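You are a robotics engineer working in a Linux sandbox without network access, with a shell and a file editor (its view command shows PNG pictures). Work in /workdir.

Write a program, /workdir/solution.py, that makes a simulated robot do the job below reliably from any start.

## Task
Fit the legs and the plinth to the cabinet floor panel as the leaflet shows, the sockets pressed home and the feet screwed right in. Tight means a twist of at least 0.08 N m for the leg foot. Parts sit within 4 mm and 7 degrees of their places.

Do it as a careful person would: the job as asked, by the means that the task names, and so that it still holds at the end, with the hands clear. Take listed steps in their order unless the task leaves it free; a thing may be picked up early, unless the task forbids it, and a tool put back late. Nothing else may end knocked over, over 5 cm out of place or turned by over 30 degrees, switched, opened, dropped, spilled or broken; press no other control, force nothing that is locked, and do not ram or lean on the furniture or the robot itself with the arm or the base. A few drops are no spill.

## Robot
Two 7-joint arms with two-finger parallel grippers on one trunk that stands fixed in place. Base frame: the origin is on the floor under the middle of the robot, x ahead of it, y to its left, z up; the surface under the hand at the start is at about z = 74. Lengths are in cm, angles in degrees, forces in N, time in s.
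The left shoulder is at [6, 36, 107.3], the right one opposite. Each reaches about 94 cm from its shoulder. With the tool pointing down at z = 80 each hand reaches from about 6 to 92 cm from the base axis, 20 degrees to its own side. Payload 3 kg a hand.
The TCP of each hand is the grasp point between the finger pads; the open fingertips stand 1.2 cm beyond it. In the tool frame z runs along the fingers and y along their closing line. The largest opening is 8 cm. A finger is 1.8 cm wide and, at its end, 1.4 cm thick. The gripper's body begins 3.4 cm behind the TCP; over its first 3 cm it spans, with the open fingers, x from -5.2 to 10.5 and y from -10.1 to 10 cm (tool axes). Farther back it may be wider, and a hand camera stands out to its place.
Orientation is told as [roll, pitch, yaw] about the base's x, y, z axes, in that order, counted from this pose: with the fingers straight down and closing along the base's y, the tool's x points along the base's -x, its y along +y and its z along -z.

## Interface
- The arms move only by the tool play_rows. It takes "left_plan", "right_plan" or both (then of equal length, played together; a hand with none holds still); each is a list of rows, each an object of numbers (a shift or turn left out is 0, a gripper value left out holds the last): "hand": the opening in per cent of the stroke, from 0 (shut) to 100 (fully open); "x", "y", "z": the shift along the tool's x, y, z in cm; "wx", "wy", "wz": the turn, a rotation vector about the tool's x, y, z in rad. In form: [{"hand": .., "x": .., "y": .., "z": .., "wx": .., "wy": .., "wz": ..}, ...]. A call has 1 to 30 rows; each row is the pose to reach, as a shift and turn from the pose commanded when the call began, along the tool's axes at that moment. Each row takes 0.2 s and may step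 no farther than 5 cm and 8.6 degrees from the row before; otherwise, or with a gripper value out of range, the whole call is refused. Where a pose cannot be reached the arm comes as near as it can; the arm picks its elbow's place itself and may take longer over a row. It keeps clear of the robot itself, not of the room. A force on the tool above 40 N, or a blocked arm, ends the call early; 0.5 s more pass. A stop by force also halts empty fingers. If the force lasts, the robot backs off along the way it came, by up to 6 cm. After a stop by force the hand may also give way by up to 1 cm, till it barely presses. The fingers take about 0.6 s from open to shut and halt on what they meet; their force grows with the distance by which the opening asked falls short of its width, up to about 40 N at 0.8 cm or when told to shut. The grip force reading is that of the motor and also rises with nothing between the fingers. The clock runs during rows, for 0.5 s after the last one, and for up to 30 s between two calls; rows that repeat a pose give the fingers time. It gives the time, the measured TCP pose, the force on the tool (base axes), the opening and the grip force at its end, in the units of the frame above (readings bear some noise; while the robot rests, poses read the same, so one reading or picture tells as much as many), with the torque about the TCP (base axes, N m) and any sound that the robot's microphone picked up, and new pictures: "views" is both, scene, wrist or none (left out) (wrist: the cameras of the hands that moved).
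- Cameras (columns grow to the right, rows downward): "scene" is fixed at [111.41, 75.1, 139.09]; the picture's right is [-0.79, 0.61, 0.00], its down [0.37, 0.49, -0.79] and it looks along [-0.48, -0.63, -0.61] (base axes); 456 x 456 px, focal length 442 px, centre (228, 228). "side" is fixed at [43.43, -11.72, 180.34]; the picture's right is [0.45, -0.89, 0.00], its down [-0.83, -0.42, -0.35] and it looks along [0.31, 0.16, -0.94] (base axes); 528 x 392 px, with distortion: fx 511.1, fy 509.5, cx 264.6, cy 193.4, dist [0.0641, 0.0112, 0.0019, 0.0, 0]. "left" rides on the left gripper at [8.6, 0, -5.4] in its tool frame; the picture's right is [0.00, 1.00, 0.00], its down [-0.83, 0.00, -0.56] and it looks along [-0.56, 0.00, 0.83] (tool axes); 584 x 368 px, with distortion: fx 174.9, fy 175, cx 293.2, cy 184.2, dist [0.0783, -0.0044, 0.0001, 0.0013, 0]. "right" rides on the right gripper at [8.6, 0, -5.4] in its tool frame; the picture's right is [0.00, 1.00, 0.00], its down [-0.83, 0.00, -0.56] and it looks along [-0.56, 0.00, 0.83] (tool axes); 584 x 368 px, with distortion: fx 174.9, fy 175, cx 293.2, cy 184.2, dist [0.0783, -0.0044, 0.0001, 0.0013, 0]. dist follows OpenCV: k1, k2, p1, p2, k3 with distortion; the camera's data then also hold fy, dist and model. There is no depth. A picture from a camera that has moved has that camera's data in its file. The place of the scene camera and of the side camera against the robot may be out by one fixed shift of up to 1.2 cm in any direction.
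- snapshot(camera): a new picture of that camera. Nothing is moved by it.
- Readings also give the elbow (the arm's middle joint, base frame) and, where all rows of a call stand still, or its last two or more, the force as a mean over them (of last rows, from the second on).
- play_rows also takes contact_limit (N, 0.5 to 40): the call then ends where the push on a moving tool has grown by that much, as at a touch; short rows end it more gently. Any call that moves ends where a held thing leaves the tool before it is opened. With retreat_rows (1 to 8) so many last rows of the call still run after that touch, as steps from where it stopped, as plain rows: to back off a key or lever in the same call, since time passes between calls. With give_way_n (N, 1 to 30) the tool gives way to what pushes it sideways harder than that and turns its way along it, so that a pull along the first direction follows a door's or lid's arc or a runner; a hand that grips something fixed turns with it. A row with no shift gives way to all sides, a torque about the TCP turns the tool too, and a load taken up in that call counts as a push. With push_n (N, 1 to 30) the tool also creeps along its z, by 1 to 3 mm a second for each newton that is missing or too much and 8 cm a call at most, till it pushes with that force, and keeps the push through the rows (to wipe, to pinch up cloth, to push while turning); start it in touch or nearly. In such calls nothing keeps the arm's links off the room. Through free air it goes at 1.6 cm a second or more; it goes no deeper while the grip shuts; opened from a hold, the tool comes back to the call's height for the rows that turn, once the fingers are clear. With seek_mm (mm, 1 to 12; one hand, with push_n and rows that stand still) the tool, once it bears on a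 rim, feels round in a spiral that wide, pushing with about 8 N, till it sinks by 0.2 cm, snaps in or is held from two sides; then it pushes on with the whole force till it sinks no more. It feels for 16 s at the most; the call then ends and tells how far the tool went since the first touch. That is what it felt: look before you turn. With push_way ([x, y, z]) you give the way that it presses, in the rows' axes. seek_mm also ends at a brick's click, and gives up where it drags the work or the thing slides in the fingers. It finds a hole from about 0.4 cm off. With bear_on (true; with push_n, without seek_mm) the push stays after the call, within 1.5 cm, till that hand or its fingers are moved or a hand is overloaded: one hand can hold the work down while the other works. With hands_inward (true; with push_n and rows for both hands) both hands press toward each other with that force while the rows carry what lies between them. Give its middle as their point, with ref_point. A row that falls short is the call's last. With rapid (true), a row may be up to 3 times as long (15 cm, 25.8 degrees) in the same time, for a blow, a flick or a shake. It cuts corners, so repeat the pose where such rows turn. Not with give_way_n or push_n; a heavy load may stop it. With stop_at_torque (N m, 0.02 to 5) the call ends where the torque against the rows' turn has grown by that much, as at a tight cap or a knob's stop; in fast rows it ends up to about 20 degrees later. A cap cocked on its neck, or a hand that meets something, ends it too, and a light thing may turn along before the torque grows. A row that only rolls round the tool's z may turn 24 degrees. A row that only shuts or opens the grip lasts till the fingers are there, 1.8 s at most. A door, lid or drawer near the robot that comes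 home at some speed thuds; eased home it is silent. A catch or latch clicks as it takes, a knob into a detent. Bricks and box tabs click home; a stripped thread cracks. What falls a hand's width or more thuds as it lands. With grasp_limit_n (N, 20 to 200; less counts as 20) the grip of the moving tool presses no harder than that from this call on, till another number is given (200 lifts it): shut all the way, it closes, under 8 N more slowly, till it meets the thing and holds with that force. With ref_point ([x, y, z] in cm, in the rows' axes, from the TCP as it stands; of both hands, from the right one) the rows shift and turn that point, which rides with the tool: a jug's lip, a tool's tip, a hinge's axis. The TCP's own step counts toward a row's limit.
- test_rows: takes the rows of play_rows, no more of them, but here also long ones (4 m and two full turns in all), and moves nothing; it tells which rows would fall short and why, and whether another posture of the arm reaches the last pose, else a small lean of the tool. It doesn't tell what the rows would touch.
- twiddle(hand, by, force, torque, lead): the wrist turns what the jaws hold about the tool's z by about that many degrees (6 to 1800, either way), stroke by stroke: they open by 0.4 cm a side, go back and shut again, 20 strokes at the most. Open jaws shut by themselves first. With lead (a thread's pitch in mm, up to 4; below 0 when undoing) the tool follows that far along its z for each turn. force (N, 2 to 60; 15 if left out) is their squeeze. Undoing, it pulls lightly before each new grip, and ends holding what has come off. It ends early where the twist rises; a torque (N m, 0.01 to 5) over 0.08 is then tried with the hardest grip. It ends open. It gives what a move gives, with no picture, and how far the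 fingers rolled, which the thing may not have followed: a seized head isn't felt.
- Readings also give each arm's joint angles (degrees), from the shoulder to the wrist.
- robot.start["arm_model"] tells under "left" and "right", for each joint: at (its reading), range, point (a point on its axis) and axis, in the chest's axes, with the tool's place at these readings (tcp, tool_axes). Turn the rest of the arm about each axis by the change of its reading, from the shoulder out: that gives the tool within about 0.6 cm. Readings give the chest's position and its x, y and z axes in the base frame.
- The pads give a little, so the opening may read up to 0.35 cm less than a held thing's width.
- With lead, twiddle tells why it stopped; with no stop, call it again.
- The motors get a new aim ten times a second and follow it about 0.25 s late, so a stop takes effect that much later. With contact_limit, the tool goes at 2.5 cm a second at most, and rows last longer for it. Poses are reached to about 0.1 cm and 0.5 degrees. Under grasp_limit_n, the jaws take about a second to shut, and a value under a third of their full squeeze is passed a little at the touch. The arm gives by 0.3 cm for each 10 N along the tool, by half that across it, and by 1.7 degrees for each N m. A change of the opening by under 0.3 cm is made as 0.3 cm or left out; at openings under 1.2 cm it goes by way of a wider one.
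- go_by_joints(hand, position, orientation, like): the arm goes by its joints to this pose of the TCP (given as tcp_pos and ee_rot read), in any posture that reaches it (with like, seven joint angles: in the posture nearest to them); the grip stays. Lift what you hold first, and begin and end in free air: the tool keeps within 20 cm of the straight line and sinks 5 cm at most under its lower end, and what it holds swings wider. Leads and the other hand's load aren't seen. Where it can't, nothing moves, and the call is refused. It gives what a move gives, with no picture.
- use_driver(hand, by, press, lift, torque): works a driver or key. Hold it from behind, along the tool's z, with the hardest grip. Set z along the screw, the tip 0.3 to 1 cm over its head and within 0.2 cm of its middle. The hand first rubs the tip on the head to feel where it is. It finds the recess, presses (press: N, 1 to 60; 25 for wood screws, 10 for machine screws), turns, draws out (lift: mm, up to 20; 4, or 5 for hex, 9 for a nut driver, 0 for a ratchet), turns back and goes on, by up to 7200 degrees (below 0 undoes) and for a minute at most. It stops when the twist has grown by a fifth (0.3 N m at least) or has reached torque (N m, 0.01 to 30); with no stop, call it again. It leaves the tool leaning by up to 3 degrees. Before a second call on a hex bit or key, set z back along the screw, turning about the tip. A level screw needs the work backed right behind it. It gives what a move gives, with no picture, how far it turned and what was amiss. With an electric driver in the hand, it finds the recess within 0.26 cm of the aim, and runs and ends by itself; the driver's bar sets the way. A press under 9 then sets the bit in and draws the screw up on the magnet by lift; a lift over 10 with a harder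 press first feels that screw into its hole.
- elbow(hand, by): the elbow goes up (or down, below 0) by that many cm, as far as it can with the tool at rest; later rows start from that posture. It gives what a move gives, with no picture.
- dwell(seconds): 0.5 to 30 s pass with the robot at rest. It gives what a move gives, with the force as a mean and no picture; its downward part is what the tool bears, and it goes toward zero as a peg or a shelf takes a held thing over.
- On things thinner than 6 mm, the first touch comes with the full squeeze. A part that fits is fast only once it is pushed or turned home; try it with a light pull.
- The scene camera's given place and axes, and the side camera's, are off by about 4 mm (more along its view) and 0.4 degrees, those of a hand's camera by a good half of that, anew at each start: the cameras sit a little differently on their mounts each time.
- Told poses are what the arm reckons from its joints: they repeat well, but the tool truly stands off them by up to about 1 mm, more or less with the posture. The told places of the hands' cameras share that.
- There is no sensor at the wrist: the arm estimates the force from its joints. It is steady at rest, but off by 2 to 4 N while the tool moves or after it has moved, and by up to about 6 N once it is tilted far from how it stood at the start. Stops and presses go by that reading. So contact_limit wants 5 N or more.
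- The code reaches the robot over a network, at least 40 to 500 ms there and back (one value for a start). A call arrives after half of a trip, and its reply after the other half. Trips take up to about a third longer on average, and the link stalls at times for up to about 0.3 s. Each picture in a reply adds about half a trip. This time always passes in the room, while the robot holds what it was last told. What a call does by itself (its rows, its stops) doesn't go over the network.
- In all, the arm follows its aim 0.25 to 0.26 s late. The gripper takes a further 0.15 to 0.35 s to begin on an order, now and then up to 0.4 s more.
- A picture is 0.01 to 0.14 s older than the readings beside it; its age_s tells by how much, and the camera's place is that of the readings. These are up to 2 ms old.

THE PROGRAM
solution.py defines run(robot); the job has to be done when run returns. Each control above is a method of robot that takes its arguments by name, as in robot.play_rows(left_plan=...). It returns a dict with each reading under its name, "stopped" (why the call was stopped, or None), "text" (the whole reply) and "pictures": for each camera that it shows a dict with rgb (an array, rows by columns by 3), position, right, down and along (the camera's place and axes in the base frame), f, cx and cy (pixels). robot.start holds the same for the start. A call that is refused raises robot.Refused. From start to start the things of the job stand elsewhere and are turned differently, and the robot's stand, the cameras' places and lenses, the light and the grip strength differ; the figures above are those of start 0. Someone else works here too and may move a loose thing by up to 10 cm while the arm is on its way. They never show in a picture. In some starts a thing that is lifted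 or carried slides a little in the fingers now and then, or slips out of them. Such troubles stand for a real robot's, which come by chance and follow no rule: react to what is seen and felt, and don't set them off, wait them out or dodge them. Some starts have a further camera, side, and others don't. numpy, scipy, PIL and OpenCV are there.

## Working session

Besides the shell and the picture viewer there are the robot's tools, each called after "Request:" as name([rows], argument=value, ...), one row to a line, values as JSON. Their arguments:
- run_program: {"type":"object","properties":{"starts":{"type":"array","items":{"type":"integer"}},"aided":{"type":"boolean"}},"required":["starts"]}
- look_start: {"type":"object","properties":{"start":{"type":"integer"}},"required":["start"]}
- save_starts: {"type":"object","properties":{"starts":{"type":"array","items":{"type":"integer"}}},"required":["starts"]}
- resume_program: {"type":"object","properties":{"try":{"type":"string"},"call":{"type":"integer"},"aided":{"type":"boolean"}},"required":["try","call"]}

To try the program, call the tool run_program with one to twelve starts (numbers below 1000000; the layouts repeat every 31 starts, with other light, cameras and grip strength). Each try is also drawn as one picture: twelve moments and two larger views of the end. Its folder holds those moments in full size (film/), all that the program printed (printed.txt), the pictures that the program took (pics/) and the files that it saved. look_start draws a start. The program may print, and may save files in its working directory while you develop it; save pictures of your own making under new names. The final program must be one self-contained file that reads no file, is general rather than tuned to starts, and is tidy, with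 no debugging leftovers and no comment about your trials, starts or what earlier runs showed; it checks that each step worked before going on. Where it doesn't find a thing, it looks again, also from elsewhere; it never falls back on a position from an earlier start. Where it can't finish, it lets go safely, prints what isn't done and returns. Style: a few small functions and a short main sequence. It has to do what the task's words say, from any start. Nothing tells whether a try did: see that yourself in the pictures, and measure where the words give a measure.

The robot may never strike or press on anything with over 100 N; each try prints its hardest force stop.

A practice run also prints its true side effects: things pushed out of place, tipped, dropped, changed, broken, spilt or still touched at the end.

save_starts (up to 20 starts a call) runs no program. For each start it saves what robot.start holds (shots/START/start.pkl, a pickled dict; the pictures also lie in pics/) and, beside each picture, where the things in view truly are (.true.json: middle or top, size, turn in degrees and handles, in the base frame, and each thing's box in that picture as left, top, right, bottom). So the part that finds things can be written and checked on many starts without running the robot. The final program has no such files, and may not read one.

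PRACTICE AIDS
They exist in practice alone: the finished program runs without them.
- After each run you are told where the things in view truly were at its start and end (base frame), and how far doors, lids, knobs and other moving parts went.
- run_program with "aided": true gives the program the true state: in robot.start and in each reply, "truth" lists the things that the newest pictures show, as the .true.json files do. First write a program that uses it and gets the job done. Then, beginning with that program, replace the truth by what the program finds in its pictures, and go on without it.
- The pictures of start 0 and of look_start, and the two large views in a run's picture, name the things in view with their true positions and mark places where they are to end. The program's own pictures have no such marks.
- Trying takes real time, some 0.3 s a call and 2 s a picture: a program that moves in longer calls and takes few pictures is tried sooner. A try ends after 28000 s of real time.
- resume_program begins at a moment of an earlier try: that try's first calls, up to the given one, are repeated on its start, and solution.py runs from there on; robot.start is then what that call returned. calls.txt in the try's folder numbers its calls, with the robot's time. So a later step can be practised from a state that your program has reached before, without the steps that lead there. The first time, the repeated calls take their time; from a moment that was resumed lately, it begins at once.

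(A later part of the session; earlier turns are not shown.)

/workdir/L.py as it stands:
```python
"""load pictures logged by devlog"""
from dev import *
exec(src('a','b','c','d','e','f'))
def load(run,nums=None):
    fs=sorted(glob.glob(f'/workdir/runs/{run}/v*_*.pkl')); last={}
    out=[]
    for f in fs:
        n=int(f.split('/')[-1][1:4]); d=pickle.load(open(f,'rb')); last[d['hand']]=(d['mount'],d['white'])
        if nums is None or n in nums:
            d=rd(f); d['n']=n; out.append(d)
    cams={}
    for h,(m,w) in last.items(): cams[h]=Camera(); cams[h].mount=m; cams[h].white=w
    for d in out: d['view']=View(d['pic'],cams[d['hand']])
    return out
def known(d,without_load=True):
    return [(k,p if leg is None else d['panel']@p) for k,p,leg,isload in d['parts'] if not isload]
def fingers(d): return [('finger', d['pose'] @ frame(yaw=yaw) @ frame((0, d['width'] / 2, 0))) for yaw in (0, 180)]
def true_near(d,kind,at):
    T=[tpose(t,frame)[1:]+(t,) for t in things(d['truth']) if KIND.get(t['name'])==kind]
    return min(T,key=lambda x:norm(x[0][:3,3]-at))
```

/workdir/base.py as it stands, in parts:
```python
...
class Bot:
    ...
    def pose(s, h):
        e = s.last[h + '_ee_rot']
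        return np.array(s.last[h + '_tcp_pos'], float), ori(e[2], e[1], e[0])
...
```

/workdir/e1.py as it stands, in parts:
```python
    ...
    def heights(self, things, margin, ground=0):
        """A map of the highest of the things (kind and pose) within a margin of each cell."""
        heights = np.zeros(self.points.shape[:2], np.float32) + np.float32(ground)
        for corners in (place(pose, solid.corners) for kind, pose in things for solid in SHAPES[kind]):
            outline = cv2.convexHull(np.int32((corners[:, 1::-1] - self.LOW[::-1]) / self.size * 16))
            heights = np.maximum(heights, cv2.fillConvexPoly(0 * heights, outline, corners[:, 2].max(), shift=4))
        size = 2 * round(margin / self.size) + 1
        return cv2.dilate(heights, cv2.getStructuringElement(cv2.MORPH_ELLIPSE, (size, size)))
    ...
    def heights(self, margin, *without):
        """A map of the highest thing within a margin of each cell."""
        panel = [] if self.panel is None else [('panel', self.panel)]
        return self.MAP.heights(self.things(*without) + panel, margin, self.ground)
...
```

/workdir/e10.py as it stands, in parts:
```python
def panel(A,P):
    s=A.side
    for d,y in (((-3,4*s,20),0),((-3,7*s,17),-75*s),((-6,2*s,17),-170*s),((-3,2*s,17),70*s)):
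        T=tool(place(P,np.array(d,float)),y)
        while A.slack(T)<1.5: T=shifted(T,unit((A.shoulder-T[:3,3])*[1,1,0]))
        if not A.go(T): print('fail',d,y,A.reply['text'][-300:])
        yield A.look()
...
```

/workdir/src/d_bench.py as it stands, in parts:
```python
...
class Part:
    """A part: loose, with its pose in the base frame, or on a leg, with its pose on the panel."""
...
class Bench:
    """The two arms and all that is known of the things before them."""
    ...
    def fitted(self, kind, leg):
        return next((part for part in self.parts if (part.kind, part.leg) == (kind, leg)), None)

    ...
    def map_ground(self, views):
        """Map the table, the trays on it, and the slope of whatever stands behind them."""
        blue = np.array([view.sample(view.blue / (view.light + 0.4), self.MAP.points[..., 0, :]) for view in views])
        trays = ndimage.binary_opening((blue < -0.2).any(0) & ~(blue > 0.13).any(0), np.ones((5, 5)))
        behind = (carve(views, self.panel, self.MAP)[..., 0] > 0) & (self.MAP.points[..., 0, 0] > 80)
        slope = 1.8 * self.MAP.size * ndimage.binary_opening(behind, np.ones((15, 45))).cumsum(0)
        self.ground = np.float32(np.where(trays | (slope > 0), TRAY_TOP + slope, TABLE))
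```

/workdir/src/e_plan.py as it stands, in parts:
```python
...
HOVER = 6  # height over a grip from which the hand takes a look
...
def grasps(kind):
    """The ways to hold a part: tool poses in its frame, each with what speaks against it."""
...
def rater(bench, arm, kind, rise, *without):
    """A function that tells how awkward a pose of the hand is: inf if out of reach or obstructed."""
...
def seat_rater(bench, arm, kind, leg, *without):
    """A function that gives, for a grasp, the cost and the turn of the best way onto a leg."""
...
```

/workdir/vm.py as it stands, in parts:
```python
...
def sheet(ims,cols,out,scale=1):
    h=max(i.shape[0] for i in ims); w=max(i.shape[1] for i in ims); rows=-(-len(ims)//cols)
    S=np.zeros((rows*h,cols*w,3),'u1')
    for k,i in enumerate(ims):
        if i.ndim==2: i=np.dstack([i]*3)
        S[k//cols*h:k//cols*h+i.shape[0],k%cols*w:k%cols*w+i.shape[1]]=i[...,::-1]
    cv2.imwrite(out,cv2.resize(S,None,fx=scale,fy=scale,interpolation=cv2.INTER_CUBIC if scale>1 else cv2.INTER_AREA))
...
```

Request:
run_program(starts=[3,12,13,10,16,19], aided=true)

```text
start 3: the program ran to its end; ended at 1270 s after 450 calls; force stops 0; side effects: none; picture: runs/024_start3/film.png
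truly, at the start (base frame, cm): cabinet floor panel middle [73.6, 11.0, 74.9], turned -90.0 degrees; leg tube middle [83.0, -11.5, 80.2], turned -90.0 degrees; leg tube middle [83.0, -17.5, 80.2], turned -90.0 degrees; leg tube middle [83.0, -23.5, 80.2], turned -90.0 degrees; leg tube middle [83.0, -29.5, 80.2], turned -90.0 degrees; plinth clip middle [82.1, 39.9, 77.1], turned -94.0 degrees; plinth clip middle [81.5, 30.9, 77.1], turned -94.0 degrees; plinth middle [75.3, 47.5, 83.6], turned -4.0 degrees; leg socket middle [65.3, 41.1, 77.1], turned -94.0 degrees; leg foot middle [64.5, -15.5, 76.1], turned -90.0 degrees; leg socket middle [64.6, 32.2, 77.1], turned -94.0 degrees; leg foot middle [64.5, -25.5, 76.1], turned -90.0 degrees; leg socket middle [73.3, 40.6, 77.1], turned -94.0 degrees; leg foot middle [73.5, -15.5, 76.1], turned -90.0 degrees; leg socket middle [72.6, 31.6, 77.1], turned -94.0 degrees; leg foot middle [75.4, -34.6, 75.8], turned 160.0 degrees
truly, at the end (base frame, cm): cabinet floor panel middle [69.1, 11.6, 74.9], turned -90.0 degrees; leg tube middle [59.4, 2.8, 82.0], turned -93.0 degrees; leg tube middle [59.4, 20.4, 82.0], turned -92.0 degrees; leg tube middle [76.6, 20.3, 82.0], turned -91.0 degrees; leg tube middle [76.5, 2.7, 82.0], turned -91.0 degrees; plinth clip middle [77.4, 20.3, 79.1], turned -90.0 degrees; plinth clip middle [77.4, 2.7, 79.1], turned -90.0 degrees; plinth middle [80.8, 11.6, 83.1], turned -90.0 degrees; leg socket middle [76.7, 20.3, 76.6], turned 90.0 degrees; leg foot middle [76.6, 20.3, 87.4], turned -58.0 degrees; leg socket middle [59.5, 20.4, 76.6], turned -90.0 degrees; leg foot middle [59.4, 20.4, 87.4], turned -59.0 degrees; leg socket middle [76.6, 2.7, 76.5], turned 90.0 degrees; leg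 foot middle [76.5, 2.7, 87.4], turned -78.0 degrees; leg socket middle [59.4, 2.8, 76.6], turned -90.0 degrees; leg foot middle [59.3, 2.8, 87.4], turned 97.0 degrees
The legs and the plinth are fitted.

start 12: the program ran to its end; ended at 1233 s after 580 calls; force stops 0; side effects: none; picture: runs/024_start12/film.png
truly, at the start (base frame, cm): cabinet floor panel middle [71.2, 7.4, 74.9], turned -94.0 degrees; leg tube middle [82.4, -11.9, 80.2], turned -90.0 degrees; leg tube middle [82.4, -17.9, 80.2], turned -90.0 degrees; leg tube middle [82.4, -23.9, 80.2], turned -90.0 degrees; leg tube middle [82.4, -29.9, 80.2], turned -90.0 degrees; plinth clip middle [76.4, 38.0, 77.1], turned -92.0 degrees; plinth clip middle [76.1, 29.0, 77.1], turned -92.0 degrees; plinth middle [69.3, 45.3, 83.6], turned -2.0 degrees; leg socket middle [59.5, 38.5, 77.1], turned -92.0 degrees; leg foot middle [63.9, -15.9, 76.1], turned -90.0 degrees; leg socket middle [59.3, 29.5, 77.1], turned -92.0 degrees; leg foot middle [64.6, -35.2, 75.8], turned -85.0 degrees; leg socket middle [67.5, 38.3, 77.1], turned -92.0 degrees; leg foot middle [72.9, -15.9, 76.1], turned -90.0 degrees; leg socket middle [67.3, 29.3, 77.1], turned -92.0 degrees; leg foot middle [72.9, -25.9, 76.1], turned -90.0 degrees
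truly, at the end (base frame, cm): cabinet floor panel middle [66.3, 7.4, 74.9], turned -94.0 degrees; leg tube middle [56.1, -0.7, 82.0], turned -93.0 degrees; leg tube middle [73.3, -1.8, 82.0], turned -94.0 degrees; leg tube middle [57.2, 16.8, 82.0], turned -34.0 degrees; leg tube middle [74.4, 15.8, 82.0], turned -94.0 degrees; plinth clip middle [75.3, 15.7, 79.1], turned -92.0 degrees; plinth clip middle [74.1, -1.8, 79.1], turned -91.0 degrees; plinth middle [69.3, 45.3, 83.6], turned -2.0 degrees; leg socket middle [74.4, 15.8, 76.6], turned 86.0 degrees; leg foot middle [74.4, 15.8, 89.0], turned -64.0 degrees; leg socket middle [56.1, -0.7, 76.6], turned -94.0 degrees; leg foot middle [64.6, -35.2, 75.8], turned -85.0 degrees; leg socket middle [73.3, -1.8, 76.6], turned 86.0 degrees; leg foot middle [73.3, -1.8, 89.0], turned -78.0 degrees; leg socket middle [57.2, 16.8, 76.5], turned -94.0 degrees; leg foot middle [57.2, 16.8, 89.0], turned -64.0 degrees
Trouble: no foot was found that a hand can bring to its place.
Trouble: no foot was found that a hand can bring to its place.
Trouble: no foot was found that a hand can bring to its place.
Trouble: no foot was found that a hand can bring to its place.
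Trouble: no foot was found that a hand can bring to its place.
Trouble: no foot was found that a hand can bring to its place.
Trouble: no foot was found that a hand can bring to its place.
Trouble: no foot was found that a hand can bring to its place.
Trouble: no foot was found that a hand can bring to its place.
Trouble: no foot was found that a hand can bring to its place.
Not done: 4 x foot, 1 x plinth

start 13: the program ran to its end; ended at 1250 s after 412 calls; force stops 0; side effects: none; picture: runs/024_start13/film.png
truly, at the start (base frame, cm): cabinet floor panel middle [74.0, 14.0, 74.9], turned -96.0 degrees; leg tube middle [82.3, -5.1, 80.2], turned -89.0 degrees; leg tube middle [82.4, -11.1, 80.2], turned -89.0 degrees; leg tube middle [82.6, -17.1, 80.2], turned -89.0 degrees; leg tube middle [82.7, -23.1, 80.2], turned -89.0 degrees; plinth clip middle [81.2, 46.6, 77.1], turned -100.0 degrees; plinth clip middle [79.7, 37.7, 77.1], turned -99.0 degrees; plinth middle [75.1, 54.8, 83.6], turned -10.0 degrees; leg socket middle [64.5, 49.4, 77.1], turned -100.0 degrees; leg foot middle [63.9, -9.5, 76.1], turned -89.0 degrees; leg socket middle [63.0, 40.5, 77.1], turned -100.0 degrees; leg foot middle [71.9, -34.2, 75.7], turned -91.0 degrees; leg socket middle [72.4, 48.0, 77.1], turned -100.0 degrees; leg foot middle [72.9, -9.3, 76.1], turned -89.0 degrees; leg socket middle [70.9, 39.2, 77.1], turned -100.0 degrees; leg foot middle [73.1, -19.3, 76.1], turned -89.0 degrees
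truly, at the end (base frame, cm): cabinet floor panel middle [68.9, 14.6, 74.9], turned -97.0 degrees; leg tube middle [77.4, 22.4, 82.0], turned -39.0 degrees; leg tube middle [58.1, 7.1, 82.0], turned -99.0 degrees; leg tube middle [60.4, 24.5, 82.0], turned -99.0 degrees; leg tube middle [75.2, 4.9, 82.0], turned -99.0 degrees; plinth clip middle [78.3, 22.2, 79.1], turned -97.0 degrees; plinth clip middle [76.0, 4.8, 79.1], turned -97.0 degrees; plinth middle [80.5, 13.0, 83.0], turned -97.0 degrees; leg socket middle [75.2, 4.9, 76.6], turned 83.0 degrees; leg foot middle [77.4, 22.4, 87.4], turned -50.0 degrees; leg socket middle [58.1, 7.2, 76.6], turned -97.0 degrees; leg foot middle [58.0, 7.2, 87.4], turned -55.0 degrees; leg socket middle [77.4, 22.4, 76.5], turned 83.0 degrees; leg foot middle [75.2, 4.9, 87.4], turned -80.0 degrees; leg socket middle [60.4, 24.6, 76.6], turned -97.0 degrees; leg foot middle [60.4, 24.5, 87.4], turned -53.0 degrees
The legs and the plinth are fitted.

start 10: the program ran to its end; ended at 1382 s after 598 calls; force stops 0; side effects: none; picture: runs/024_start10/film.png
truly, at the start (base frame, cm): cabinet floor panel middle [72.6, 9.5, 74.9], turned -92.0 degrees; leg tube middle [81.4, -10.3, 80.2], turned -86.0 degrees; leg tube middle [81.9, -16.3, 80.2], turned -86.0 degrees; leg tube middle [82.3, -22.2, 80.2], turned -86.0 degrees; leg tube middle [82.7, -28.2, 80.2], turned -86.0 degrees; plinth clip middle [80.7, 39.7, 77.1], turned -89.0 degrees; plinth clip middle [80.8, 30.7, 77.1], turned -89.0 degrees; plinth middle [73.2, 46.8, 83.6], turned 1.0 degrees; leg socket middle [63.8, 39.6, 77.1], turned -89.0 degrees; leg foot middle [63.3, -15.6, 76.1], turned -86.0 degrees; leg socket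 middle [63.9, 30.6, 77.1], turned -89.0 degrees; leg foot middle [64.1, -34.6, 75.8], turned -9.0 degrees; leg socket middle [71.8, 39.7, 77.1], turned -89.0 degrees; leg foot middle [72.2, -14.9, 76.1], turned -86.0 degrees; leg socket middle [71.9, 30.7, 77.1], turned -89.0 degrees; leg foot middle [73.4, -34.7, 75.8], turned -12.0 degrees
truly, at the end (base frame, cm): cabinet floor panel middle [67.7, 9.8, 74.9], turned -91.0 degrees; leg tube middle [57.9, 1.1, 82.0], turned -149.0 degrees; leg tube middle [75.4, 18.5, 82.0], turned -91.0 degrees; leg tube middle [58.1, 18.7, 82.0], turned -30.0 degrees; leg tube middle [75.2, 0.9, 82.0], turned -31.0 degrees; plinth clip middle [76.2, 18.5, 79.1], turned -90.0 degrees; plinth clip middle [76.0, 0.9, 79.1], turned -93.0 degrees; plinth middle [73.2, 46.8, 83.6], turned 1.0 degrees; leg socket middle [75.4, 18.5, 76.5], turned 89.0 degrees; leg foot middle [63.3, -15.6, 76.1], turned -86.0 degrees; leg socket middle [57.9, 1.1, 76.6], turned -91.0 degrees; leg foot middle [75.2, 0.9, 89.0], turned -67.0 degrees; leg socket middle [75.1, 0.9, 76.6], turned -91.0 degrees; leg foot middle [72.2, -14.9, 76.1], turned -86.0 degrees; leg socket middle [58.2, 18.7, 76.5], turned -91.0 degrees; leg foot middle [75.4, 18.5, 89.0], turned 111.0 degrees
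Trouble: the left hand was stopped on its way.
Trouble: no foot was found that a hand can bring to its place.
Trouble: no foot was found that a hand can bring to its place.
Trouble: no foot was found that a hand can bring to its place.
Trouble: no foot was found that a hand can bring to its place.
Trouble: no foot was found that a hand can bring to its place.
Trouble: no foot was found that a hand can bring to its place.
Trouble: no foot was found that a hand can bring to its place.
Trouble: no foot was found that a hand can bring to its place.
Trouble: no foot was found that a hand can bring to its place.
Not done: 4 x foot, 1 x plinth

start 16: the program ran to its end; ended at 1248 s after 438 calls; force stops 0; side effects: none; picture: runs/024_start16/film.png
truly, at the start (base frame, cm): cabinet floor panel middle [74.0, 13.0, 74.9], turned -90.0 degrees; leg tube middle [83.2, -5.9, 80.2], turned -89.0 degrees; leg tube middle [83.3, -11.9, 80.2], turned -89.0 degrees; leg tube middle [83.4, -17.9, 80.2], turned -89.0 degrees; leg tube middle [83.6, -23.8, 80.2], turned -89.0 degrees; plinth clip middle [81.1, 42.2, 77.1], turned -96.0 degrees; plinth clip middle [80.1, 33.3, 77.1], turned -96.0 degrees; plinth middle [74.5, 50.1, 83.6], turned -6.0 degrees; leg socket middle [64.3, 44.1, 77.1], turned -96.0 degrees; leg foot middle [64.8, -10.3, 76.1], turned -89.0 degrees; leg socket middle [63.3, 35.2, 77.1], turned -96.0 degrees; leg foot middle [63.7, -29.8, 75.8], turned 170.0 degrees; leg socket middle [72.3, 43.2, 77.1], turned -96.0 degrees; leg foot middle [73.8, -10.1, 76.1], turned -89.0 degrees; leg socket middle [71.3, 34.3, 77.1], turned -96.0 degrees; leg foot middle [74.0, -20.1, 76.1], turned -89.0 degrees
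truly, at the end (base frame, cm): cabinet floor panel middle [68.7, 13.5, 74.9], turned -90.0 degrees; leg tube middle [59.0, 4.7, 82.0], turned -92.0 degrees; leg tube middle [59.1, 22.3, 82.0], turned -92.0 degrees; leg tube middle [76.2, 4.7, 82.0], turned -92.0 degrees; leg tube middle [76.2, 22.3, 82.0], turned -90.0 degrees; plinth clip middle [77.0, 22.3, 79.1], turned -90.0 degrees; plinth clip middle [77.0, 4.7, 79.1], turned -90.0 degrees; plinth middle [80.5, 13.5, 83.1], turned -90.0 degrees; leg socket middle [76.3, 22.3, 76.5], turned 90.0 degrees; leg foot middle [76.2, 22.3, 87.4], turned -56.0 degrees; leg socket middle [59.0, 4.7, 76.6], turned -90.0 degrees; leg foot middle [59.0, 4.7, 87.4], turned 123.0 degrees; leg socket middle [76.2, 4.7, 76.6], turned 90.0 degrees; leg foot middle [76.2, 4.7, 87.4], turned -88.0 degrees; leg socket middle [59.1, 22.3, 76.6], turned -90.0 degrees; leg foot middle [59.1, 22.3, 87.4], turned -60.0 degrees
The legs and the plinth are fitted.

start 19: the program ran to its end; ended at 1775 s after 585 calls; force stops 0; side effects: none; picture: runs/024_start19/film.png
truly, at the start (base frame, cm): cabinet floor panel middle [74.0, 9.2, 74.9], turned -101.0 degrees; leg tube middle [83.2, -11.3, 80.2], turned -86.0 degrees; leg tube middle [83.6, -17.3, 80.2], turned -86.0 degrees; leg tube middle [84.1, -23.2, 80.2], turned -86.0 degrees; leg tube middle [84.5, -29.2, 80.2], turned -86.0 degrees; plinth clip middle [82.2, 42.1, 77.1], turned -100.0 degrees; plinth clip middle [80.7, 33.2, 77.1], turned -100.0 degrees; plinth middle [76.2, 50.4, 83.6], turned -10.0 degrees; leg socket middle [65.6, 45.0, 77.1], turned -100.0 degrees; leg foot middle [65.0, -16.6, 76.1], turned -86.0 degrees; leg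 socket middle [64.1, 36.2, 77.1], turned -100.0 degrees; leg foot middle [65.8, -26.6, 76.1], turned -86.0 degrees; leg socket middle [73.5, 43.6, 77.1], turned -100.0 degrees; leg foot middle [74.0, -16.0, 76.1], turned -86.0 degrees; leg socket middle [72.0, 34.8, 77.1], turned -100.0 degrees; leg foot middle [74.6, -35.7, 75.8], turned -138.0 degrees
truly, at the end (base frame, cm): cabinet floor panel middle [68.1, 10.2, 74.9], turned -100.0 degrees; leg tube middle [57.1, 3.1, 82.0], turned -102.0 degrees; leg tube middle [60.0, 20.5, 82.0], turned -102.0 degrees; leg tube middle [76.9, 17.6, 82.0], turned -100.0 degrees; leg tube middle [74.0, 0.2, 82.0], turned -42.0 degrees; plinth clip middle [77.8, 17.5, 79.1], turned -99.0 degrees; plinth clip middle [74.9, 0.1, 79.1], turned -98.0 degrees; plinth middle [79.7, 8.4, 83.0], turned -99.0 degrees; leg socket middle [74.0, 0.2, 76.6], turned 80.0 degrees; leg foot middle [76.9, 17.6, 87.4], turned -45.0 degrees; leg socket middle [57.1, 3.1, 76.6], turned -100.0 degrees; leg foot middle [60.0, 20.5, 87.4], turned -40.0 degrees; leg socket middle [77.0, 17.6, 76.5], turned 80.0 degrees; leg foot middle [74.0, 0.2, 87.4], turned -83.0 degrees; leg socket middle [60.0, 20.5, 76.5], turned -100.0 degrees; leg foot middle [57.1, 3.1, 87.4], turned -177.0 degrees
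Trouble: the left hand was stopped on its way.
Trouble: a clip did not go into its place.
The legs and the plinth are fitted.
```

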